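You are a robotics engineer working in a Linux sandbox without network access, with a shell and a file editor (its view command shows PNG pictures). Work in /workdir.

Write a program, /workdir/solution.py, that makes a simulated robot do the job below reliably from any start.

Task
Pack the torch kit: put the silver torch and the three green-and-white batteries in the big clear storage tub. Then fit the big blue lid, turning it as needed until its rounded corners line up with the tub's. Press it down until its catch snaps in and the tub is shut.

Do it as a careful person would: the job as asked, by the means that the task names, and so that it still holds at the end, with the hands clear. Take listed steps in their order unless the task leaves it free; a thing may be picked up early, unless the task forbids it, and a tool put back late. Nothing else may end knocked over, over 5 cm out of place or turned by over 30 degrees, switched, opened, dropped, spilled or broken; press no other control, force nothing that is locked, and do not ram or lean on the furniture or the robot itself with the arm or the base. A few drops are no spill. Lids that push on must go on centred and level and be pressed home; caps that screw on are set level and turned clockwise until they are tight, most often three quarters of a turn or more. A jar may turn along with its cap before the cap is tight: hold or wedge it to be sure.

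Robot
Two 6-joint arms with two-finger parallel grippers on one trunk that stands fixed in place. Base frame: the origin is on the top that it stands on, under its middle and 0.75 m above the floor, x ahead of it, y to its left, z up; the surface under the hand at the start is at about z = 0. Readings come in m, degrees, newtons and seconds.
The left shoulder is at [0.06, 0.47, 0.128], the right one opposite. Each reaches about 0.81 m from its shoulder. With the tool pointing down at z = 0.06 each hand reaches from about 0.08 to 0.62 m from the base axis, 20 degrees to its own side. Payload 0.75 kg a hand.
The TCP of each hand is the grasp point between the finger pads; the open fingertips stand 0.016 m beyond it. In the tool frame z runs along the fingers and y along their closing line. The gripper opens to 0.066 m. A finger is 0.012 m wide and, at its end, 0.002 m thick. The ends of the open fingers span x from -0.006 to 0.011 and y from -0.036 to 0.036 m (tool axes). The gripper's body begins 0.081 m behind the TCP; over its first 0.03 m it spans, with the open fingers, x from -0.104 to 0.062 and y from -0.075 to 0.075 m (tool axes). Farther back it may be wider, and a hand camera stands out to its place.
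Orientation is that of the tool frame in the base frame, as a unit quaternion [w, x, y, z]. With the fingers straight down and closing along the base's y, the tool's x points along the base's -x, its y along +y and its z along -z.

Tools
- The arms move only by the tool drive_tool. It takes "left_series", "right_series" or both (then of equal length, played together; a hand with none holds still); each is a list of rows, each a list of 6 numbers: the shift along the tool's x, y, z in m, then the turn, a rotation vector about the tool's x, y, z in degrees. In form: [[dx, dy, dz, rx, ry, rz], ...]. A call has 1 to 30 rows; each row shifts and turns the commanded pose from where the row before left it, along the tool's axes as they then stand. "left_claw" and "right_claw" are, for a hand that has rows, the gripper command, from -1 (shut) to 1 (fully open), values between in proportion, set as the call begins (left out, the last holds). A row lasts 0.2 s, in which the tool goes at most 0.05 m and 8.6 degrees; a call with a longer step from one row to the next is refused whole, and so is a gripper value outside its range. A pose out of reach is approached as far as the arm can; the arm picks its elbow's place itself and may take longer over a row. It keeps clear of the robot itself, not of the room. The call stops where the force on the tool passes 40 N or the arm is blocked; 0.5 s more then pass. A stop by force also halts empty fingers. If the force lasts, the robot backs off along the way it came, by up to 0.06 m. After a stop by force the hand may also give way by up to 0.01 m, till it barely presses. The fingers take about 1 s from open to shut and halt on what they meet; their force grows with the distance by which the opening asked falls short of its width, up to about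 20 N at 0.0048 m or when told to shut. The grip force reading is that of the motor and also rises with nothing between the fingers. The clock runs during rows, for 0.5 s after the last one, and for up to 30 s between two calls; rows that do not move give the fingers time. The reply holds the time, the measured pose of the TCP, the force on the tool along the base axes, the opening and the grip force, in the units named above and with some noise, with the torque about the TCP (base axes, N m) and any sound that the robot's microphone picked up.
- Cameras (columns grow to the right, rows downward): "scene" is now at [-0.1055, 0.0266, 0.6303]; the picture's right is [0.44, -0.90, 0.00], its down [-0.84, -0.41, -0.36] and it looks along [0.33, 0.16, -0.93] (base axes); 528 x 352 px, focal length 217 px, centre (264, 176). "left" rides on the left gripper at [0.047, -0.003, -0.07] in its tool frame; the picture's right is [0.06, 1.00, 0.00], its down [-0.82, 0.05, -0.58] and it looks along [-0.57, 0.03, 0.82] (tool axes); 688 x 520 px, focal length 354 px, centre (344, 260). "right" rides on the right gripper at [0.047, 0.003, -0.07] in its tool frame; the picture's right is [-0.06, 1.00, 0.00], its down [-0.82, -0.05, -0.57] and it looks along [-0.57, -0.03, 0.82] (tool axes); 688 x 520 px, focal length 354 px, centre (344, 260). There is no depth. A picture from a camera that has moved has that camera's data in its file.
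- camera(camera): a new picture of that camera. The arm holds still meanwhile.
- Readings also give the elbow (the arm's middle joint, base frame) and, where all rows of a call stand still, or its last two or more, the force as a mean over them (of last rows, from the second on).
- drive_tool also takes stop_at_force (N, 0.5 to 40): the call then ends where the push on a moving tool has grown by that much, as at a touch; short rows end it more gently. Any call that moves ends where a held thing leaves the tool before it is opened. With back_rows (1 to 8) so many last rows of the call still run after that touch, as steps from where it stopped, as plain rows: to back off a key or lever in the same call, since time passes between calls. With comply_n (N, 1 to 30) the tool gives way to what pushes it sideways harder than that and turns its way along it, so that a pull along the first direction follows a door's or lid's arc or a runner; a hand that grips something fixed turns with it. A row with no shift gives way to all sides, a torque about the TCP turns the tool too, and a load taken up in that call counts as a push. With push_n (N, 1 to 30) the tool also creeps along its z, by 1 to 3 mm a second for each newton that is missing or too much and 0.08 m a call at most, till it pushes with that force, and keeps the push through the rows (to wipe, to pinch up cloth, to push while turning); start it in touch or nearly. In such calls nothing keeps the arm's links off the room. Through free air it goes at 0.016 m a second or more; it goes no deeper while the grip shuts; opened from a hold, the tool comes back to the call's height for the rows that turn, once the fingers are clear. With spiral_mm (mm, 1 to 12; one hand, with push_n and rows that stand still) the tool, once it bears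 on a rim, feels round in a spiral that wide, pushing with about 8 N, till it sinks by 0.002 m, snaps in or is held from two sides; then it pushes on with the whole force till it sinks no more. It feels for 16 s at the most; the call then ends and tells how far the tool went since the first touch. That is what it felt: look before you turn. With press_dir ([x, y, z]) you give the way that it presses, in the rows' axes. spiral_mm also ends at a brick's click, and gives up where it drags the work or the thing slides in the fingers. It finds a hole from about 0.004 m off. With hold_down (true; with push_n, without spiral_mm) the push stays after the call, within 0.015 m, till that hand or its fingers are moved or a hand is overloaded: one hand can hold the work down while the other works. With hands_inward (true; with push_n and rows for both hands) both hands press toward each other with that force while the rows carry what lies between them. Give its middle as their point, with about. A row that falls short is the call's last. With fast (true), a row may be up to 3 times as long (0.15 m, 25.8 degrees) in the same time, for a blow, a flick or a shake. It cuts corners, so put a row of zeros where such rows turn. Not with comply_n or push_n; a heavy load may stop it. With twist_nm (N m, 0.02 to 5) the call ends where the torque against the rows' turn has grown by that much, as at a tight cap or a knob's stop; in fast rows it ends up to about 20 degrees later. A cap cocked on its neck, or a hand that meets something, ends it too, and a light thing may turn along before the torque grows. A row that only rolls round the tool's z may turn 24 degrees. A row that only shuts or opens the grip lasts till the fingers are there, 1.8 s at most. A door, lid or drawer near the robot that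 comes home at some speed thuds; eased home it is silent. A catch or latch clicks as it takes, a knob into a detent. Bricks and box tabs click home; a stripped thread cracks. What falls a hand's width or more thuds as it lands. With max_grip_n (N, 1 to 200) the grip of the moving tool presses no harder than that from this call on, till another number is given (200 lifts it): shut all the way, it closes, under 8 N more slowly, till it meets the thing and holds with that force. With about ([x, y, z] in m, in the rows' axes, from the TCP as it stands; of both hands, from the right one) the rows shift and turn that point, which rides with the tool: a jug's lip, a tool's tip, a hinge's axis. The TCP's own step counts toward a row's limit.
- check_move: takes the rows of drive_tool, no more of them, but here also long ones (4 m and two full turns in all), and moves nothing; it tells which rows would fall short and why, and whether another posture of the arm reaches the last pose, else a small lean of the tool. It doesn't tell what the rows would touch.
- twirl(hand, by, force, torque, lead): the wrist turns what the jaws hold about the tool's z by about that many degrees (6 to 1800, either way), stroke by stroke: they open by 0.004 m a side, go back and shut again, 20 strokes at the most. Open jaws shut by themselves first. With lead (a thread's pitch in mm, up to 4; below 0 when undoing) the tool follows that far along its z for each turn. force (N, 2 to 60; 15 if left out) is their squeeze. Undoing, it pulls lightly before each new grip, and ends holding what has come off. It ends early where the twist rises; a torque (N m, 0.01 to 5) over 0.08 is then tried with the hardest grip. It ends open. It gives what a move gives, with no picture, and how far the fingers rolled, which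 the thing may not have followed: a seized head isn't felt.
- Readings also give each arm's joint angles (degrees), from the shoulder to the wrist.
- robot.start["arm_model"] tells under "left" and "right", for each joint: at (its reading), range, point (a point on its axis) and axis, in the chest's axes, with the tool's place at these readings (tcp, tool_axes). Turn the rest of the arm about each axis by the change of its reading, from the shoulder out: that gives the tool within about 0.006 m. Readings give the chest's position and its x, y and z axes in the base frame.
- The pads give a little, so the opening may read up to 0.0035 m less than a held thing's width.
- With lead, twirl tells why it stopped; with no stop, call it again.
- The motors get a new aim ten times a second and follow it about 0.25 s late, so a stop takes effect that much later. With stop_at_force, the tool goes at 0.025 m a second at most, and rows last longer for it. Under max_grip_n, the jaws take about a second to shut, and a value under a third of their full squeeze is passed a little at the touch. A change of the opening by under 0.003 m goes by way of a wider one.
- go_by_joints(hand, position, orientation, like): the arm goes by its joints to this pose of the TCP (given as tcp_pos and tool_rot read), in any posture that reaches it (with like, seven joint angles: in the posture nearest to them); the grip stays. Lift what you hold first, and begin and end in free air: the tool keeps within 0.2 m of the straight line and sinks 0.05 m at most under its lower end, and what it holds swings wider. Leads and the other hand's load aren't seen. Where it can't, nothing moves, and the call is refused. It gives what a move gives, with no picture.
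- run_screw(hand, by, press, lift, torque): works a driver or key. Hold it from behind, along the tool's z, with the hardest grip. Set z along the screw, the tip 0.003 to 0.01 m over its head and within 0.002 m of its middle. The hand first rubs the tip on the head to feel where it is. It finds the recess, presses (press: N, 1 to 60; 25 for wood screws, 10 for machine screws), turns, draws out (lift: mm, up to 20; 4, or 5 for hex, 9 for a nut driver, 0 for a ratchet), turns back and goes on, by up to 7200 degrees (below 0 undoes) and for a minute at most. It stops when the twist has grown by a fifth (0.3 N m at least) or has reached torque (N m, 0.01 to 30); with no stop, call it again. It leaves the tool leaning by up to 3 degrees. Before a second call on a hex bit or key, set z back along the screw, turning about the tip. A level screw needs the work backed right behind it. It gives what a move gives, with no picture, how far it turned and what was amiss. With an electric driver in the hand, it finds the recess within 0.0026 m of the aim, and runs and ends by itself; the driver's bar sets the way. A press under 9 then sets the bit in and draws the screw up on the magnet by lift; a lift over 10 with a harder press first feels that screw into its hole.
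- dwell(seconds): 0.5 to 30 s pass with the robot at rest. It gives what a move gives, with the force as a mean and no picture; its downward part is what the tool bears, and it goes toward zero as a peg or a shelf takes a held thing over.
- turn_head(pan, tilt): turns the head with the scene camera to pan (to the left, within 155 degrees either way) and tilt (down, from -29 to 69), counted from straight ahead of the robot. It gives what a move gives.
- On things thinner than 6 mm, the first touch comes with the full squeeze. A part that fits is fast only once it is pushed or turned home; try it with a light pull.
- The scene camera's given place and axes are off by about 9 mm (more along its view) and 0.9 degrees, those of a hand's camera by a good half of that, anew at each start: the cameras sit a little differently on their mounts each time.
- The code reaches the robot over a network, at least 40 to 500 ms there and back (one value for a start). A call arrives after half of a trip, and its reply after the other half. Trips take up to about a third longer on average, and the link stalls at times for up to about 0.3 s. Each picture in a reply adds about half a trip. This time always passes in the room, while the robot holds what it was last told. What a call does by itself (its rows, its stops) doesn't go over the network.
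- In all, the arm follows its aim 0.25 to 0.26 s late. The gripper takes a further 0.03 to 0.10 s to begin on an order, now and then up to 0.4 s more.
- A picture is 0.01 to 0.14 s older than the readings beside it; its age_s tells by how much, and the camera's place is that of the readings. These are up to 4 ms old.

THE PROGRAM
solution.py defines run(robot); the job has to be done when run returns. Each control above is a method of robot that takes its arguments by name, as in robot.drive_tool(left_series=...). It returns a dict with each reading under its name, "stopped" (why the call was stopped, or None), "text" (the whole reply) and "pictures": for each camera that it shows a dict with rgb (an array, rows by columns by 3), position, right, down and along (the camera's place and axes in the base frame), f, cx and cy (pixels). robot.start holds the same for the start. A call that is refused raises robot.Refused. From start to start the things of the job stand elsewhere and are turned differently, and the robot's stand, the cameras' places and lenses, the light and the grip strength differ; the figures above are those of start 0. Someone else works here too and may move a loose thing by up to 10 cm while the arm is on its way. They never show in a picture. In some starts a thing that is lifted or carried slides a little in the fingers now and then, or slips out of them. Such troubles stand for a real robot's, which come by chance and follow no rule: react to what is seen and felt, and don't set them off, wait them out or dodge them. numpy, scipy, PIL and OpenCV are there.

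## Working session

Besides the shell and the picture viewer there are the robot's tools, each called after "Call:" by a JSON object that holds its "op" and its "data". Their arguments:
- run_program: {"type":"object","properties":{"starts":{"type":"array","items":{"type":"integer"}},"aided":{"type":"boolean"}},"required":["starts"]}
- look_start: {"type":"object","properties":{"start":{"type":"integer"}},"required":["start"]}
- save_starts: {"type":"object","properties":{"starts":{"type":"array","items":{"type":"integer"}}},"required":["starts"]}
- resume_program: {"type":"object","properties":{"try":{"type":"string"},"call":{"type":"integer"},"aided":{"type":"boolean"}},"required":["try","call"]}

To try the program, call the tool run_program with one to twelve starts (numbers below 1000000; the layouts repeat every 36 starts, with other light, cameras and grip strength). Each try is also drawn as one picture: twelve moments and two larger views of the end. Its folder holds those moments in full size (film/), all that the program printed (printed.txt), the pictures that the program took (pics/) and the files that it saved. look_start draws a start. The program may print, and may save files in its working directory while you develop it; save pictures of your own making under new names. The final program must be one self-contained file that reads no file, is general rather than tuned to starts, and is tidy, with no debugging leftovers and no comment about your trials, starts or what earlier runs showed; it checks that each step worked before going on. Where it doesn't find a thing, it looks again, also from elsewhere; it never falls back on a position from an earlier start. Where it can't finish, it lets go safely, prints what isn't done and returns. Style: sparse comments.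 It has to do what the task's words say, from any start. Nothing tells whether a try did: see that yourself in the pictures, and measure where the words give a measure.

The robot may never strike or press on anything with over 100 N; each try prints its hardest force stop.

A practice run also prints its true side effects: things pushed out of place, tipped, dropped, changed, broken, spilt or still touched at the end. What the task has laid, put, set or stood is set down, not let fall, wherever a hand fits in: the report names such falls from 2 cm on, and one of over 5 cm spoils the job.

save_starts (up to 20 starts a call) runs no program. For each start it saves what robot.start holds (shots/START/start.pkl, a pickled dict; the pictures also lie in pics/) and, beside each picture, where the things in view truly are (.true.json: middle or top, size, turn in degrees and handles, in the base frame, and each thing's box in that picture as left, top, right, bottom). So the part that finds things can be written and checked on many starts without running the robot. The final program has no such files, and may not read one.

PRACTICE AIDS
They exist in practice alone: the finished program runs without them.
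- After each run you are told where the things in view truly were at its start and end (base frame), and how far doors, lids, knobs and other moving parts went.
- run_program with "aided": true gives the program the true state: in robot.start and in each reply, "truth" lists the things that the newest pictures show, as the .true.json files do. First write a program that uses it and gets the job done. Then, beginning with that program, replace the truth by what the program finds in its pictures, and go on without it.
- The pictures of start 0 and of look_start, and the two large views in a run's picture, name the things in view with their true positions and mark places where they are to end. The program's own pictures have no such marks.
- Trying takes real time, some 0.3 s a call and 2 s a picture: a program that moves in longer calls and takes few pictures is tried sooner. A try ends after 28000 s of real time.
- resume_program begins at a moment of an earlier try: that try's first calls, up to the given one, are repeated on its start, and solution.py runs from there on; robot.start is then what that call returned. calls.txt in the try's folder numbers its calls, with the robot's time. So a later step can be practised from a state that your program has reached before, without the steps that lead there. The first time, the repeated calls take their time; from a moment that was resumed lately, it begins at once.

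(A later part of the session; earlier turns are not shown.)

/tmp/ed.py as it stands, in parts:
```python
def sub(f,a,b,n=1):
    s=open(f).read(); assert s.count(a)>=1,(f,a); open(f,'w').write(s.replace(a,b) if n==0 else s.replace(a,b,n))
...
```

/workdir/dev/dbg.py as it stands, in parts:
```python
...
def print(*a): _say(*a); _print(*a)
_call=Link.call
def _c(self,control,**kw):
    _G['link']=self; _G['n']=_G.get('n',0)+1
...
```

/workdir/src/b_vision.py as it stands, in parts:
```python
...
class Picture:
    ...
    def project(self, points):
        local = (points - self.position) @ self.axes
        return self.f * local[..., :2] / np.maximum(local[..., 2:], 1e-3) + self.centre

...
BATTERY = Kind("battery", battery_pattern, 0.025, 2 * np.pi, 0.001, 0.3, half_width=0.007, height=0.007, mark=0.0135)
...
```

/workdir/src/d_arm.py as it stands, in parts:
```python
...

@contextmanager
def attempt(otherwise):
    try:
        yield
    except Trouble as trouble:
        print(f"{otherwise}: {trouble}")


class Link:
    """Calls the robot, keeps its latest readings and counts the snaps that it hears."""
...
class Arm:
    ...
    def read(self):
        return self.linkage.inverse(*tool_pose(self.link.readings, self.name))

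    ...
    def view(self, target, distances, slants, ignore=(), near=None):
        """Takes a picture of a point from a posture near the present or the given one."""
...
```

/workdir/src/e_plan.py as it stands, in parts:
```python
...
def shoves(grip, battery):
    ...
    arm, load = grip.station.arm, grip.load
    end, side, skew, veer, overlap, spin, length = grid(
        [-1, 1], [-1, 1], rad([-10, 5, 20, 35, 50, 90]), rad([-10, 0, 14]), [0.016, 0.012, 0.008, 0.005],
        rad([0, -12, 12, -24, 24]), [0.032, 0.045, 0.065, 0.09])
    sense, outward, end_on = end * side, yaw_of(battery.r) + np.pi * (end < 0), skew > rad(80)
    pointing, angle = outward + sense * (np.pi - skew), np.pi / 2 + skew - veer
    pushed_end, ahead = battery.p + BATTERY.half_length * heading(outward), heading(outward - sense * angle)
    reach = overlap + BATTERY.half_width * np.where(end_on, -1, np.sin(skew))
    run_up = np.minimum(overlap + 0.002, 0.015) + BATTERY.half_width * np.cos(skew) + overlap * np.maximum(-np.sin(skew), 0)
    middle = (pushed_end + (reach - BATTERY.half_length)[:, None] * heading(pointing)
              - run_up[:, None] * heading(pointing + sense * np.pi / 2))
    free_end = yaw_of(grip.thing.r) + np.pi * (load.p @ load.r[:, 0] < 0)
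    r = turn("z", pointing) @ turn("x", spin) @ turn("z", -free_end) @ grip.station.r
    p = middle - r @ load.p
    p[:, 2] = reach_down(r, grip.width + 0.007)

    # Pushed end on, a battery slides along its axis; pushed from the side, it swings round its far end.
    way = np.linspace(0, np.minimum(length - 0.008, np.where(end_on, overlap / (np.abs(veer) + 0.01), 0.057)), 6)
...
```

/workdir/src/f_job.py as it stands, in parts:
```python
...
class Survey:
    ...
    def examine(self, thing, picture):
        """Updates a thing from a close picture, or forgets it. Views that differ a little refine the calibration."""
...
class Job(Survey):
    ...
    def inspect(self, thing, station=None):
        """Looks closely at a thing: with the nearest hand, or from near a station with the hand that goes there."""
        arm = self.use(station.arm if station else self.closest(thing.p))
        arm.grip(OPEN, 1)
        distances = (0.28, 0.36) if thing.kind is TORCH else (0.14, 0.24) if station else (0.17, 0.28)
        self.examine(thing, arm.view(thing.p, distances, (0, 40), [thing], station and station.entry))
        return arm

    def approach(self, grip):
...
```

```bash
cd /workdir; cat runs/036_start35/log.txt; cat runs/036_start35/calls.txt | cut -c1-150 | tail -60
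```

```text
[ 185 #72] left elbow 63 c0.5 lean 17 roll 8 [-0.   0.1  0.3]
[ 188 #74]  swung 1.0 z 296 [(array([ 2.2,  1.1, 76. ]), 89)]
[ 188 #74] Setback: the torch has swung down in the fingers
[ 188 #74] recover
[ 235 #95]  see l torch at [261. 226.  18.] err [  2.7 -17.8   2. ] yaw -3.4 sc 0.60 el 74
[ 235 #95]  grip left elbow 116 c0.1 lean 14 roll 0 w 0.0294 0.054 place left elbow 60 c0.6 lean 15 roll 6 [222.1   6.8  22.7]
[ 242 #98]  agreement 0.62
[ 263 #111]  took w 0.0269 from-plan [1.  3.2 0.8] torch at [264. 243.  68.] err [  2.4 -14.6   3. ] yaw -4.9 sc 0.60
[ 264 #113]  swung 0.0 z 80 [(array([ 28.6,  -2. , -10. ]), 72)]
[ 277 #118]  swung -0.0 z 292 [(array([32.8, -1.7, -6.8]), 80)]
[ 295 #124]  laid pos-plan [ 2.2 -4.6  1.8] lean 16 F [-6.0, 15.3, 8.1]
[ 313 #127] end rss 372 MB cpu 11 s
68 178.8 s drive_tool
69 179.9 s drive_tool
70 181.7 s drive_tool
71 184.0 s drive_tool
72 185.8 s drive_tool
73 188.8 s drive_tool
74 188.9 s camera
75 191.5 s dwell
76 197.6 s drive_tool
77 200.5 s drive_tool
78 202.1 s drive_tool
79 203.2 s drive_tool
80 206.9 s drive_tool
81 209.9 s drive_tool
82 212.6 s drive_tool
83 217.2 s drive_tool
84 218.7 s drive_tool
85 219.8 s drive_tool
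86 221.2 s drive_tool
87 222.7 s drive_tool
88 223.8 s drive_tool
89 224.8 s drive_tool
90 226.9 s drive_tool
91 229.4 s drive_tool
92 231.4 s drive_tool
93 233.6 s drive_tool
94 235.7 s drive_tool
95 235.8 s camera
96 240.0 s drive_tool
97 242.3 s drive_tool
98 242.4 s camera
99 245.6 s drive_tool
100 246.7 s drive_tool
101 248.4 s drive_tool
102 250.2 s drive_tool
103 251.3 s drive_tool
104 252.4 s drive_tool
105 254.2 s drive_tool
106 256.0 s drive_tool
107 257.3 s drive_tool
108 258.3 s drive_tool
109 259.4 s drive_tool
110 261.3 s drive_tool
111 263.5 s drive_tool
112 264.4 s drive_tool
113 264.6 s camera
114 272.7 s drive_tool
115 275.8 s drive_tool
116 275.9 s camera
117 277.6 s turn_head
118 277.7 s camera
119 285.9 s drive_tool
120 288.5 s drive_tool
121 291.1 s drive_tool
122 293.0 s drive_tool
123 294.7 s drive_tool
124 295.8 s drive_tool
125 298.3 s drive_tool
126 304.6 s drive_tool
127 313.5 s drive_tool
```

View /workdir/runs/036_start35/film.png

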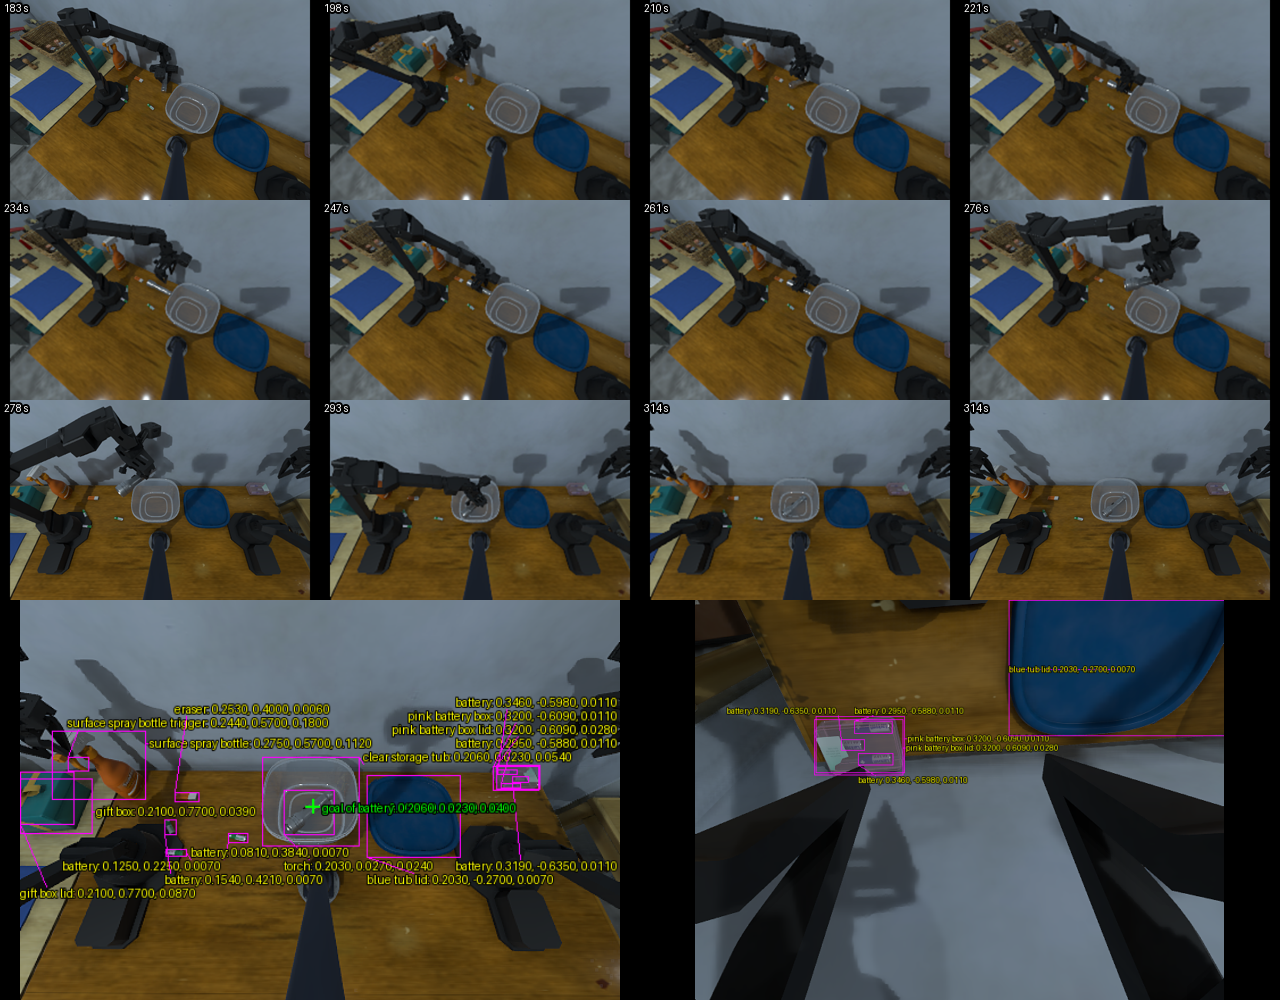

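```bash
cd /workdir; cat /tmp/v.py; python /tmp/v.py 036_start35 95 98 113 116; cat src/b_vision.py | sed -n 1,285p
```

```text
import sys
exec(open('dev/rep.py').read())
R=Run(sys.argv[1]); 0
show([R.P[int(n)]['data']['rgb'] for n in sys.argv[2:]],cols=min(3,len(sys.argv)-2),sc=0.6)
for n in sys.argv[2:]: print(n,[(t['name'],t['centre'],t['yaw'],t['tilt']) for t in R.P[int(n)]['truth'] or [] if t['name'] in('torch','clear storage tub','blue tub lid')])
95 [('torch', [0.258, 0.244, 0.02], 93.0, 72), ('clear storage tub', [0.203, 0.02, 0.054], -90.0, 0), ('blue tub lid', [0.203, -0.27, 0.007], -90.0, 0)]
98 [('torch', [0.258, 0.244, 0.02], 93.0, 72), ('clear storage tub', [0.203, 0.02, 0.054], -90.0, 0), ('blue tub lid', [0.203, -0.27, 0.007], -90.0, 0)]
113 [('torch', [0.263, 0.258, 0.083], 95.0, 72), ('clear storage tub', [0.203, 0.02, 0.054], -90.0, 0), ('blue tub lid', [0.203, -0.27, 0.007], -90.0, 0)]
116 [('torch', [0.179, 0.082, 0.291], 138.0, 80), ('clear storage tub', [0.203, 0.02, 0.054], -90.0, 0), ('blue tub lid', [0.203, -0.27, 0.007], -90.0, 0)]


# ---------------------------------------------------------------- vision

class Eye:
    """A camera and its errors: six joint offsets of the arm that bears it, then the mount's shift and turn."""

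    def __init__(self, name, start, linkage=None):
        self.name, self.linkage = name, linkage
        self.error = np.zeros(12)
        self.spread = np.repeat([rad(2.0), 0.012, rad(1.0)], [6, 3, 3])
        if linkage:
            self.spread = np.repeat([rad(0.7), rad(2.0), 0.004, 0.008, rad(0.5)], [3, 3, 2, 1, 3])
            p, r = tool_pose(start, name)
            position, axes = camera_pose(start["pictures"][name])
            self.mount = r.T @ (position - p), r.T @ axes

    def true_pose(self, position, axes, error):
        if self.linkage:
            r = axes @ self.mount[1].T
            p = position - r @ self.mount[0]
            p, r = self.linkage.forward(self.linkage.inverse(p, r) + error[:6])
            position, axes = p + r @ self.mount[0], r @ self.mount[1]
        return position + axes @ error[6:9], axes @ matrix(error[9:])


def tool_pose(reply, hand):
    w, x, y, z = reply[hand + "_tool_rot"]
    return np.array(reply[hand + "_tcp_pos"]), Rotation.from_quat([x, y, z, w]).as_matrix()


def camera_pose(data):
    return np.array(data["position"]), matrix(rotvec(np.array([data["right"], data["down"], data["along"]]).T))


def feature(method):
    """A map of how well each pixel fits a material. Only those of the latest pictures are kept."""
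    return property(lru_cache(2)(method))


class Picture:
    def __init__(self, eye, data):
        self.eye, self.read = eye, camera_pose(data)
        self.f, self.centre = data["f"], np.array([data["cx"], data["cy"]]) - 0.5
        rgb = cv2.GaussianBlur(np.asarray(data["rgb"], np.float32), (0, 0), 0.7)
        wood = (rgb[..., 2] < 0.5 * rgb[..., 1]) & (rgb[..., 0] > rgb[..., 1])
        if wood.mean() > 0.05:
            red, green, _ = np.median(rgb[wood], axis=0)
            rgb = rgb * np.clip([95 / red, 68 / green, 68 / green], 0.6, 1.6).astype(np.float32)
        self.rgb = rgb + 1
        self.r, self.g, self.b = np.moveaxis(self.rgb, -1, 0)
        self.place()

    def place(self):
        self.position, self.axes = self.eye.true_pose(*self.read, self.eye.error)

    def project(self, points):
        local = (points - self.position) @ self.axes
        return self.f * local[..., :2] / np.maximum(local[..., 2:], 1e-3) + self.centre

    def sample(self, image, pixels):
        pixels = np.clip(pixels, -9, 9999).astype(np.float32)
        return cv2.remap(image, pixels[..., 0], pixels[..., 1], cv2.INTER_LINEAR)

    def flatten(self, name, xs, ys, z):
        """A feature map seen from above, on the plane at height z; indexed by x, then y."""
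        x, y = np.meshgrid(xs, ys, indexing="ij")
        return self.sample(getattr(self, name), self.project(np.stack([x, y, np.full_like(x, z)], -1)))

    @feature
    def wood(self):
        return ramp(self.b / self.g, 0.7, 0.5) * ramp(self.r / self.g, 1.1, 1.25) * (1 - self.orange)

    @feature
    def orange(self):
        return ramp(self.r / (self.g + 3), 1.52, 1.66) * ramp(self.r, 35, 50)

    @feature
    def green(self):
        return ramp((self.g - np.maximum(self.r, self.b)) / (self.g + 15), 0.02, 0.18)

    @feature
    def white(self):
        return ramp(np.minimum(self.r, self.b), 45, 125)

    @feature
    def silver(self):
        return ramp(self.b / self.r, 0.5, 1.1) * ramp(self.r, 35, 60)

    @feature
    def blue(self):
        return ramp((self.b - self.r) / (self.r + self.g + self.b + 20), 0.2, 0.36) * ramp(self.b / self.g, 1.1, 1.35)

    @feature
    def ridge(self):
        return ramp(self.brighter(2 * round(self.f / 90) + 1), 3, 25)

    @feature
    def gleam(self):
        return ramp(self.brighter(int(self.f / 6)), 5, 50)

    @feature
    def upright_edge(self):
        log = cv2.GaussianBlur(np.log(self.rgb + 8), (0, 0), 2.5)
        down, right = map(norm, np.gradient(np.dstack([log[..., 2] - log[..., 0], 0.5 * log[..., 1]]), axis=(0, 1)))
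        return ramp(right - 1.5 * down, 0.001, 0.012)

    def brighter(self, size):
        return cv2.morphologyEx(self.b.copy(), cv2.MORPH_TOPHAT, np.ones((size, size), np.uint8))


def contrast(distance, band, surround=1.0, side=True):
    """Weights that favour the inside of an outline (distance below 0) and disfavour a band around it."""
    inside = ramp(distance, 0.001, -0.001)
    around = (1 - inside) * ramp(distance, band + 0.001, band - 0.001) * side
    return inside / inside.sum() - surround * around / around.sum()


def tub_pattern(u, v):
    rim, _, floor, inner = (np.abs(girth(u, v) - half) for half, _ in TUB_RINGS)
    return [("ridge", 0.102, contrast(rim - 0.005, 0.012, 0.5)),
            ("ridge", 0.0035, contrast(np.minimum(floor, inner) - 0.004, 0.01, 0.5))]


def lid_pattern(u, v):
    return [("blue", 0.007, contrast(girth(u, v) - LID_RINGS[0][0], 0.025))]


def torch_radius(u):
    return np.interp(u, [0.022, 0.047], [0.0147, 0.022])


def torch_pattern(u, v, name="silver"):
    distance = np.maximum(np.abs(v) - torch_radius(u), np.abs(u) - 0.084)
    return [(name, 0.019, contrast(distance, 0.012, side=side)) for side in (v > 0, v < 0)]


def battery_pattern(u, v):
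    def part(middle, half):
        return contrast(np.maximum(np.abs(v) - 0.0072, np.abs(u - middle) - half), 0.005, 0.7)
    return [("green", 0.007, part(0.0135, 0.011)), ("white", 0.007, part(-0.0115, 0.014))]


def rim_points(picture, p, r, reach):
    """Points of the tub's rings, and where the picture shows the bright line of each."""
    model = np.array([ring(*size) for size in TUB_RINGS]) @ r.T + p
    pixels = picture.project(model)
    normals = outward(pixels)
    lines = picture.project(np.array([ring(*size, 500) for size in TUB_RINGS]) @ r.T + p)
    apart = np.array([cKDTree(np.delete(lines, k, 0).reshape(-1, 2)).query(pixels[k])[0] for k in range(4)])
    model, pixels, normals = (a[apart > picture.f / 65] for a in (model, pixels, normals))
    steps, colours = profiles(picture, pixels, normals, reach)
    light = colours[..., 2]
    middle, before, after = light[:, 12:-12], light[:, :-24], light[:, 24:]
    strength = 2 * middle - light[:, 2:-22] - light[:, 22:-2] - 6 * (steps / reach) ** 2
    seen = (middle - np.maximum(before, after) > 3) & (colours[:, 12:-12, 0] > 0.55 * middle)
    return strongest(model, pixels, normals, steps, strength, seen & (np.minimum(before, after) > 5))


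def outline_points(picture, p, r, reach):
    """Points of the lid's silhouette, and where the blue ends in the picture."""
    model = np.array([ring(*size) for size in LID_RINGS]) @ r.T + p
    pixels = picture.project(model)
    normals = outward(pixels)[1]
    outer = (pixels * normals).sum(-1).argmax(0), np.arange(len(normals))
    steps, colours = profiles(picture, pixels[outer], normals, reach)
    blue = (colours[..., 2] - colours[..., 0]) / (colours.sum(-1) + 20)
    edge = (colours[..., 2] - 2.6 * colours[..., 0]) / (colours[..., 2] + 2.6 * colours[..., 0] + 250)
    seen = (blue[:, :-24] > 0.28) & (blue[:, :-24] - blue[:, 24:] > 0.17) & (colours[:, 24:].sum(-1) > 75)
    return strongest(model[outer], pixels[outer], normals, steps, (edge[:, 9:-15] - edge[:, 15:-9]) * seen, seen)


def outward(pixels):
    along = np.roll(pixels, -1, -2) - np.roll(pixels, 1, -2)
    normals = along[..., ::-1] * [1, -1] / (norm(along)[..., None] + 1e-9)
    return normals * np.sign((normals * (pixels - pixels.mean(-2, keepdims=True))).sum())


def profiles(picture, pixels, normals, reach):
    steps = np.arange(-reach - 3, reach + 3.01, 0.25)
    across = pixels[:, None] + steps[:, None] * normals[:, None]
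    along = normals[:, None, ::-1] * [1, -1]
    if not len(pixels):
        return steps[12:-12], np.zeros((0, len(steps), 3))
    colours = np.mean([picture.sample(picture.rgb, across + k * along) for k in (-1.5, 0, 1.5)], 0) - 1
    return steps[12:-12], ndimage.gaussian_filter1d(colours, 1.5, axis=1)


def strongest(model, pixels, normals, steps, strength, seen):
    best = strength.argmax(1)
    keep = seen[np.arange(len(best)), best] & (best > 0) & (best < len(steps) - 1)
    return model[keep], (pixels + steps[best, None] * normals)[keep], normals[keep]


@dataclass(frozen=True)
class Kind:
    name: str
    pattern: Callable
    half_length: float
    period: float
    step: float
    least_score: float
    edges: Callable = None
    half_width: float = 0.0
    height: float = 0.0
    mark: float = 0.0
    hang: float = 0.035


TUB = Kind("tub", tub_pattern, 0.14, np.pi / 2, 0.004, 0.2, rim_points)
LID = Kind("lid", lid_pattern, 0.15, np.pi / 2, 0.005, 0.5, outline_points)
TORCH = Kind("torch", torch_pattern, 0.084, 2 * np.pi, 0.002, 0.5, half_width=0.0147, height=0.018, hang=0.135)
BATTERY = Kind("battery", battery_pattern, 0.025, 2 * np.pi, 0.001, 0.3, half_width=0.007, height=0.007, mark=0.0135)
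SEEN_IN_TUB = {TORCH: replace(TORCH, pattern=partial(torch_pattern, name="gleam"), least_score=0.28),
               BATTERY: replace(BATTERY, least_score=0.4)}


@dataclass(eq=False)
class Thing:
    kind: Kind
    p: np.ndarray
    r: np.ndarray
    score: float = 0.0
    information: np.ndarray = None


def relative(thing, p, r):
    return replace(thing, p=r.T @ (thing.p - p), r=r.T @ thing.r)


def absolute(thing, p, r):
    return replace(thing, p=p + r @ thing.p, r=r @ thing.r)


def lying(thing):
    return Thing(thing.kind, np.array([*thing.p[:2], thing.kind.height]), turn("z", yaw_of(thing.r)), thing.score)


def search(picture, kind, low, high, coarse=1, lift=0.0, strict=1.0):
    """All places between two corners where a kind of thing seems to lie, the likeliest first."""
    step = kind.step * coarse
    pad = int((1.15 * kind.half_length + 0.012) / step)
    xs, ys = (np.arange(a - pad * step, b + pad * step, step) for a, b in zip(low[:2], high[:2]))
    u, v = np.mgrid[-pad:pad + 1, -pad:pad + 1] * step
    maps = [picture.flatten(name, xs, ys, z + lift) for name, z, _ in kind.pattern(u, v)]
    yaws = np.arange(0, kind.period - 1e-6, rad(6 * coarse))
    scores = np.ones((len(yaws), len(xs), len(ys)), np.float32)
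    for score, c, s in zip(scores, np.cos(yaws), np.sin(yaws)):
        for flat, (_, _, weights) in zip(maps, kind.pattern(c * u + s * v, c * v - s * u)):
            score *= np.maximum(cv2.filter2D(flat, -1, weights.astype(np.float32)), 0) ** (1 / len(maps))
    scores = scores[:, pad:-pad, pad:-pad]
    best = scores.max(0)
    peaks = np.argwhere((best == ndimage.maximum_filter(best, 9)) & (best > strict * kind.least_score))
    found = []
    for i, j in sorted(peaks, key=lambda at: -best[tuple(at)])[:12]:
        k = scores[:, i, j].argmax()
        a, b, c = scores[np.arange(k - 1, k + 2) % len(yaws), i, j]
        yaw = yaws[k] + yaws[1] * (a - c) / (2 * (a - 2 * b + c) - 1e-9)
        found.append(Thing(kind, np.array([xs[i + pad], ys[j + pad], kind.height + lift]), turn("z", yaw), float(b)))
    return distinct(found)


def distinct(things):
    """Drops the weaker of two finds whose middles or marks coincide."""
    kept = []
    for thing in sorted(things, key=lambda thing: -thing.score):
        if all(norm(thing.p - other.p + u * (thing.r - other.r)[:, 0]) > 0.45 * thing.kind.half_length
               for other in kept for u in (0, thing.kind.mark)):
            kept.append(thing)
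    return kept


def agreement(picture, thing):
    """How well the part of a thing that is in view matches where it is believed to lie."""
    u, v = np.mgrid[-0.1:0.1:0.001, -0.04:0.04:0.001]
    scores = []
    for name, z, weights in thing.kind.pattern(u, v):
        pixels = picture.project(np.stack([u, v, np.full_like(u, z - thing.kind.height)], -1) @ thing.r.T + thing.p)
        seen = ((pixels > 0) & (pixels < picture.rgb.shape[1::-1])).all(-1)
        values = picture.sample(getattr(picture, name), pixels)
        inside, around = (np.average(values, weights=seen * np.maximum(w, 0) + 1e-12) for w in (weights, -weights))
        scores.append(inside - around)
    return min(scores)
```

View /tmp/a.png

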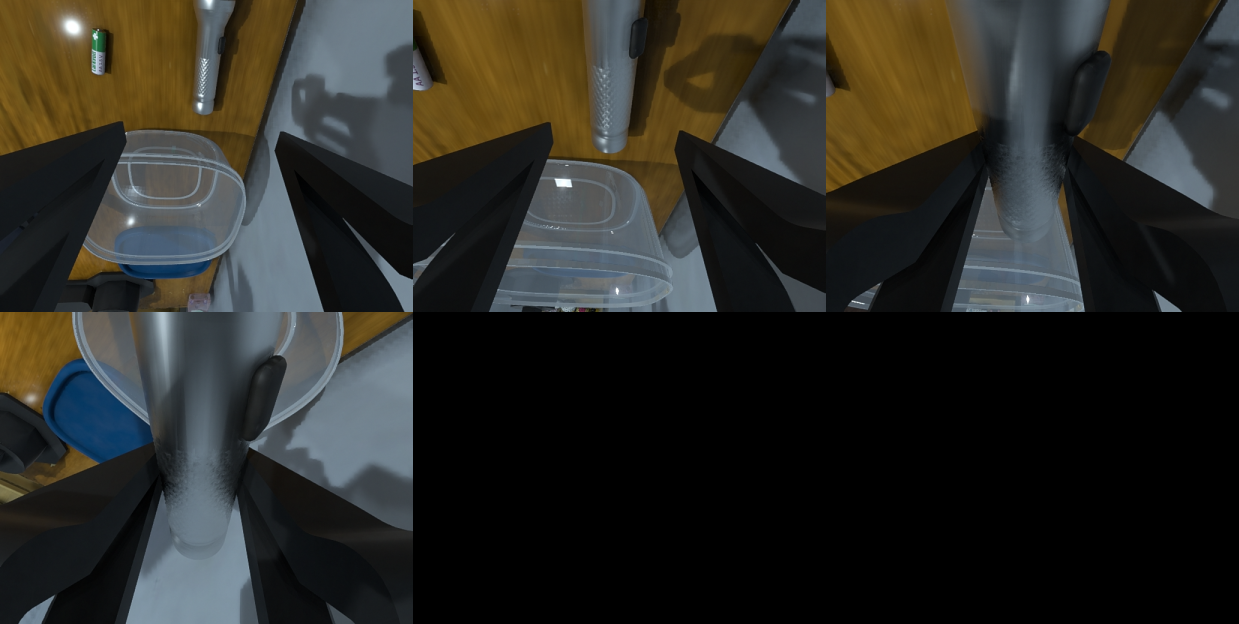

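```bash
cd /workdir; cat > /tmp/e1.py <<'EOF'
exec(open('/tmp/ed.py').read())
sub(B,'''    def sample(self, image, pixels):''','''    def covers(self, points):
        pixels = self.project(points)
        return ((pixels > 0) & (pixels < self.rgb.shape[1::-1])).all(-1)

    def sample(self, image, pixels):''')
sub(B,'''        pixels = picture.project(np.stack([u, v, np.full_like(u, z - thing.kind.height)], -1) @ thing.r.T + thing.p)
        seen = ((pixels > 0) & (pixels < picture.rgb.shape[1::-1])).all(-1)
        values = picture.sample(getattr(picture, name), pixels)
''','''        points = np.stack([u, v, np.full_like(u, z - thing.kind.height)], -1) @ thing.r.T + thing.p
        seen, values = picture.covers(points), picture.sample(getattr(picture, name), picture.project(points))
''')
sub(f,'''        self.examine(thing, arm.view(thing.p, distances, (0, 40), [thing], station and station.entry))
        return arm
''','''        for _ in range(2):
            picture = arm.view(thing.p, distances, (0, 40), [thing], station and station.entry)
            self.examine(thing, picture)
            if picture.covers(thing.p + np.outer([-1.1, 1.1], thing.kind.half_length * thing.r[:, 0])).all():
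                break
            del self.landmarks[thing]
        return arm
''')
sub(d,'''    except Trouble as trouble:
        print(f"{otherwise}: {trouble}")''','''    except (Trouble, ValueError, IndexError) as trouble:
        print(f"{otherwise}: {trouble}")''')
sub(e,'''    run_up = np.minimum(overlap + 0.002, 0.015) + BATTERY.half_width * np.cos(skew) + overlap * np.maximum(-np.sin(skew), 0)
''','''    run_up = (np.minimum(overlap + 0.002, 0.015) + BATTERY.half_width * np.cos(skew)
              + overlap * np.maximum(-np.sin(skew), 0))
''')
s=open(dbg).read()
s=s.replace("_call=Link.call\n","""@contextmanager
def attempt(otherwise):
    try: yield
    except Trouble as t: print(f"{otherwise}: {t}")
    except (ValueError,IndexError):
        import traceback; print('BUG',traceback.format_exc())
_call=Link.call
""")
open(dbg,'w').write(s)
EOF
python /tmp/e1.py; sed -n 325,460p src/b_vision.py; ./mk.sh; python dev/lay.py | head -40
```

```text
            weight = 1 / (1 + (miss / (0.25 * reach)) ** 2) / (0.3 * reach) ** 2
            information = slope.T @ (weight[:, None] * slope)
            strayed = np.concatenate([p - thing.p, rotvec(r @ thing.r.T)])
            change = -np.linalg.solve(information + np.diag(spread ** -2.0),
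                                      slope.T @ (weight * miss) + strayed / spread ** 2)
            p, r = p + change[:3], matrix(change[3:]) @ r
    return Thing(thing.kind, p, r, float((np.abs(miss) < 0.7).sum()), information)


def sight_tub(picture, guess, rng):
    """The tub's pose as one picture shows it, errors of the camera included. Its rings are easily mixed up."""
    starts = [guess] + search(picture, TUB, guess.p - 0.12, guess.p + 0.12, strict=0.4)[:2]
    best = max((fit(start, [picture], 0.02, rad(5), (10, 7, 5, 3, 2)) for start in starts), key=lambda t: t.score)
    for k in range(18):
        start, lean = best if k % 2 else starts[:2][-1], matrix(rng.normal(0, rad(3.5), 3))
        start = Thing(TUB, start.p + 0.05 * (UP - lean @ UP) + rng.normal(0, 0.005, 3), lean @ start.r)
        best = max(best, fit(start, [picture], 0.02, rad(5), (7, 5, 3, 2)), key=lambda t: t.score)
    return fit(best, [picture], 0.02, rad(5), (3, 2, 2))


@dataclass
class Sighting:
    picture: Picture
    seen: Thing
    landmark: Thing

    @property
    def sound(self):
        return self.seen.kind is not TUB or self.seen.score > 0.42 * self.picture.f


def calibrate(sightings):
    """Finds the errors of cameras and arms, and the places of the landmarks, that make all sightings agree."""
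    eyes = list(dict.fromkeys(each.picture.eye for each in sightings))
    marks = list(dict.fromkeys(each.landmark for each in sightings))
    spread, count = np.concatenate([eye.spread for eye in eyes] + [np.ones(3 * len(marks))]), 12 * len(eyes)
    first = np.concatenate([eye.error for eye in eyes] + [[*mark.p[:2], yaw_of(mark.r)] for mark in marks]) / spread
    noise = np.diag(np.repeat([0.0012, rad(0.3)], 3) ** 2)
    local = [relative(each.seen, each.picture.position, each.picture.axes) for each in sightings]
    whiten = [np.linalg.inv(np.linalg.cholesky(4 * np.linalg.inv(each.seen.information + np.eye(6)) + noise))
              for each in sightings]

    @cache
    def seen_with(index, error):
        picture = sightings[index].picture
        return absolute(local[index], *picture.eye.true_pose(*picture.read, np.array(error)))

    def unpack(scaled):
        x = scaled * spread
        return dict(zip(eyes, x[:count].reshape(-1, 12))), dict(zip(marks, x[count:].reshape(-1, 3)))

    def misses(scaled):
        errors, places = unpack(scaled)
        out = [scaled[:count], (scaled - first)[count:]]
        for index, (each, weights) in enumerate(zip(sightings, whiten)):
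            seen, (x, y, yaw) = seen_with(index, tuple(errors[each.picture.eye])), places[each.landmark]
            miss = weights @ [*seen.p - [x, y, seen.kind.height], -seen.r[1, 2], seen.r[0, 2],
                              wrap(yaw_of(seen.r) - yaw, seen.kind.period)]
            out.append(each.sound * miss / (1 + miss @ miss / 9) ** 0.3)
        return np.concatenate(out)

    errors, places = unpack(optimize.least_squares(misses, first, x_scale="jac", ftol=1e-5).x)
    for eye, error in errors.items():
        eye.error = error
    for mark, (x, y, yaw) in places.items():
        mark.p, mark.r = np.array([x, y, mark.kind.height]), turn("z", yaw)
    for each, seen in zip(sightings, local):
        each.picture.place()
        each.seen = absolute(seen, each.picture.position, each.picture.axes)


def sight(guess, pictures, upright=True):
    """The tub or lid near where it was, or wherever it has been moved to from there."""
    kind, starts = guess.kind, [guess]
    for picture in pictures:
        starts += search(picture, kind, guess.p - 0.13, guess.p + 0.13, lift=guess.p[2])[:1]
    fits = [fit(start, pictures, 0.01, rad(3), (12, 8, 5, 3, 2, 2), upright) for start in starts]
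    return max(fits, key=lambda thing: thing.score)


def tumbled(guesses, pictures, rng):
    """The lid near one of some guesses, however it is tilted."""
    def refined(start):
        return fit(start, pictures, 0.04, rad(20), (16, 12, 8, 5, 3, 2, 2))

    best = max(map(refined, guesses), key=lambda lid: lid.score)
    for k in range(40):
        start = best if k % 2 else guesses[k // 2 % len(guesses)]
        start = Thing(LID, start.p + rng.normal(0, 0.008, 3), matrix(rng.normal(0, rad(16), 3)) @ start.r)
        best = max(best, refined(start), key=lambda lid: lid.score)
    return best


def spot(picture, kind, centre, reach, lift=0.0):
    """Torches or batteries near a point."""
    found = []
    for rough in search(picture, kind, centre - reach, centre + reach, 2, lift, 0.8):
        found += search(picture, kind, rough.p - 8 * kind.step, rough.p + 8 * kind.step, 1, lift)[:1]
    return distinct([on_axis(thing, picture) if kind.mark else thing for thing in found])


def on_axis(battery, picture):
    """The colours of a battery are seen on its upper side, which stands above its axis."""
    along, across, down = (battery.p - picture.position) @ battery.r
    slant = np.clip([along / np.hypot(across, down), across / -down, 0], -1.5, 1.5)
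    return replace(battery, p=battery.p - battery.r @ (slant * [0.0066, 0.0029, 0]))


def wall_in(pictures):
    """The wall stands a little behind the far edge of the wood."""
    xs, ys = np.arange(0.7, 0.2, -0.002), np.arange(-0.55, 0.55, 0.01)
    wood = ndimage.binary_opening(np.max([p.flatten("wood", xs, ys, 0) for p in pictures], 0) > 0.5, np.ones((5, 2)))
    return np.percentile(xs[wood.argmax(0)][wood.any(0)], 70) + 0.027 if wood.any() else None


def clutter_in(picture, wall):
    """Spheres around things that are partly orange. A long streak on the table's plane is something tall."""
    xs, ys = np.arange(-0.1, 0.7, 0.003), np.arange(-0.9, 0.9, 0.003)
    cells = np.stack(np.meshgrid(xs, ys, indexing="ij"), -1)
    orange, white = (picture.flatten(name, xs, ys, 0.01) > 0.5 for name in ("orange", "white"))
    labels, count = ndimage.label(ndimage.binary_opening(orange))
    clutter = []
    for blob in (labels == label for label in range(1, count + 1)):
        away = norm(cells[blob] - picture.position[:2])
        foot = cells[blob][away < away.min() + 0.05].mean(0)
        if blob.sum() < 25 or foot[0] > wall or abs(foot[1]) > 0.68:
            continue
        if blob.sum() > 300:
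            clutter.append(np.array([[*foot, z, 0.045 + 0.02 * (z > 0.15)] for z in (0.03, 0.08, 0.13, 0.18)]))
        else:
            joined = ndimage.binary_dilation(blob | white, iterations=2) & (norm(cells - foot) < 0.05)
            blob = ndimage.binary_propagation(blob, mask=joined) & (blob | white)
            clutter.append(np.array([[*cell, 0.004, 0.009] for cell in [foot, *cells[::3, ::3][blob[::3, ::3]]]]))
    return clutter
2082 solution.py
 0 247,  41, -93| L 173,-270, -90| T 141, 281,  89| B  58, 320,-109|225, 232, 167|156, 462, 139| E 223, 400 S 294, 570
 1 191,  70, -90| L 191,-220, -90| T 231, 256, -16| B  47, 389,   8|309, 468, -41|184, 393,  54| E 241, 450 S 
 2 290,  69, -90| L 290,-221, -90| T 250, 295,-103| B 167, 317,-136|370, 333,-126|196, 455,-127|345,-588, -90|396,-598, -89|369,-635, -93| E 340, 449 S 294, 570
 3 290,-117, -90| L 290,-407, -90| T 239, 113,  95| B 168,  61,-150|295, 214, -78|252, 302,  87| E 340, 263 S 
 4 184,  20, -90| L 184,-270, -90| T 174, 220, -90| B  74, 186,-155|253, 333, -20| -1, 387, 116| E 234, 400 S 294, 570
 5 240,  62, -90| L  T 250, 284,  63| B  96, 374,  59|145, 337, -82|160, 449,  52|295,-588, -90|319,-635, -93|346,-598, -89| E 290, 442 S 244, 570
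 6 290, -80, -90| L 290,-370, -90| T 231, 139,  47| B 108, 202, -67|271, 286, 160|170, 259, -30| E 340, 300 S 325, 570
 7 290, 141, -90| L 290,-149, -90| T 317, 338, 178| B 169, 376,-152|296, 456,-167|172, 544,  29| E  S 294, 620
 8 209,  23, -88| L  T 101, 228,  -2| B  41, 334, -16|318, 194, -35|237, 409, 114|295,-638, -90|319,-685, -93|346,-648, -89| E 290, 396 S 242, 518
 9 207,   8, 176| L 188,-270, -90| T 202, 192, -10| B  51, 336, -51|290, 338,-108|172, 355,-168|345,-588, -90|396,-598, -89|369,-635, -93| E 238, 400 S 294, 570
10 290,-116, -90| L 290,-406, -90| T 246,  54, 171| B 293, 260,-135|216, 132,-160|380, 178,  47| E 340, 264 S 
11 223, 107, 180| L 290,-232, -90| T 190, 288, -15| B 140, 388,  37|341, 261,  -6|264, 434, -53| E 340, 438 S 
12 229,  50,   3| L  T 143, 242, -12| B  69, 345, -12|139, 343, -99|232, 360,   6|295,-638, -90|319,-685, -93|346,-648, -89| E 290, 449 S 238, 512
13 185,  20, -90| L 185,-270, -90| T 173, 197,  13| B  41, 272,  18|153, 427,  67|282, 308,-100| E 235, 400 S 294, 570
14 290, -57, -90| L 290,-347, -90| T 255, 118,   6| B 122, 157, -40|182, 262, 118|216, 337,  59| E 340, 323 S 294, 620
15 256, -30, -90| L 256,-320, -90| T 305, 153, 170| B 180, 214, -66|350, 277, 110|127, 258,-127| E 306, 350 S 294, 520
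16 290, -63, -90| L 290,-353, -90| T 280, 137, -90| B 162, 295, 122|379, 180, -62|281, 347, 114| E 340, 317 S 294, 520
17 208,  30,  81| L 290,-264, -90| T 307, 222,  -7| B 186, 279,  40|366, 315, -91|239, 478,  97|345,-638, -90|396,-648, -89|369,-685, -93| E 340, 406 S 294, 520
18 290,  99, -90| L 290,-191, -90| T 249, 258,   2| B 127, 279,  59|221, 326, 126|160, 411, 169| E 340, 479 S 294, 570
19 229, -83,-178| L 290,-371, -90| T 206,  94,-173| B 296, 255, -82|374, 204, -56|133, 203,  23| E 340, 299 S 
20 244, -58, -99| L 290,-377, -90| T 336, 163,-160| B 133, 161,-117|274, 333,-113|267, 390,-176| E 340, 293 S 294, 570
21 290, -56, -90| L 290,-346, -90| T 323, 157,-130| B 111, 188,   7|243, 360, 100|219, 421, -25|345,-588, -90|396,-598, -89|369,-635, -93| E 340, 324 S 294, 570
22 266, -79, -89| L 290,-345, -90| T 184, 116, 159| B 217, 237,  39|378, 272, 173|240, 385,  -7| E 340, 325 S 294, 570
23 211, -48, -98| L 290,-327, -90| T 250, 205,   2| B 193, 148,   9|371, 278,  -2|276, 310,-152|345,-588, -90|396,-598, -89|369,-635, -93| E 340, 343 S 325, 570
24 290,  32, -90| L 290,-258, -90| T 280, 232, -90| B 263, 441,-115|201, 248, -60|159, 415, 160| E  S 
25 282,  68, -95| L 290,-203, -90| T 312, 293,  -8| B 186, 500, -20|300, 380, 145|147, 410,  29| E  S 
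26 230,  20, -90| L 230,-270, -90| T 220, 220, -90| B 156, 185,  93|346, 382,-120|226, 401,-173|345,-588, -90|396,-598, -89|369,-635, -93| E 280, 400 S 294, 570
27 290, -70, -90| L 290,-360, -90| T 312, 150,  70| B 198,  97, -88|266, 355,  45|221, 239, -72| E 340, 310 S 294, 520
28 290, -45, -90| L 290,-335, -90| T 151, 146, 171| B 274, 370,-141|381, 244,  40|312, 425,  21|345,-588, -90|396,-598, -89|369,-635, -93| E 340, 335 S 294, 570
29 302, -59,  91| L 290,-328, -90| T 314, 108,   1| B 216, 236, 118|343, 215, 156|132, 210, 130| E 340, 342 S 
30 266,  62,  88| L 247,-270, -90| T 149, 225,   2| B 210, 445, 176|329, 297, -66|106, 358,  18|345,-588, -90|396,-598, -89|369,-635, -93| E 297, 400 S 294, 570
31 290, -65, -90| L 290,-355, -90| T 280, 135, -90| B 373, 257,  19|347, 155,-156|375, 320,  82| E 340, 315 S 294, 520
32 290,-101, -90| L 290,-391, -90| T 327,  94,-178| B 379, 169, 152|218, 163,  39|169, 310,-139| E 340, 279 S 
33 290,-139, -90| L 290,-429, -90| T 205,  44,  16| B 123, 229, -84|343, 156, 160|158, 158, 138| E 340, 241 S 
34 290,-163, -90| L 290,-453, -90| T 280,  37, -90| B 148, 127, -88|350, 121,  97|120, 245,  46| E 340, 217 S 294, 520
35 203,  20, -90| L 203,-270, -90| T 279, 219,  23| B 125, 225,  78|154, 421,  37| 81, 384, -94| E 253, 400 S 244, 570
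```

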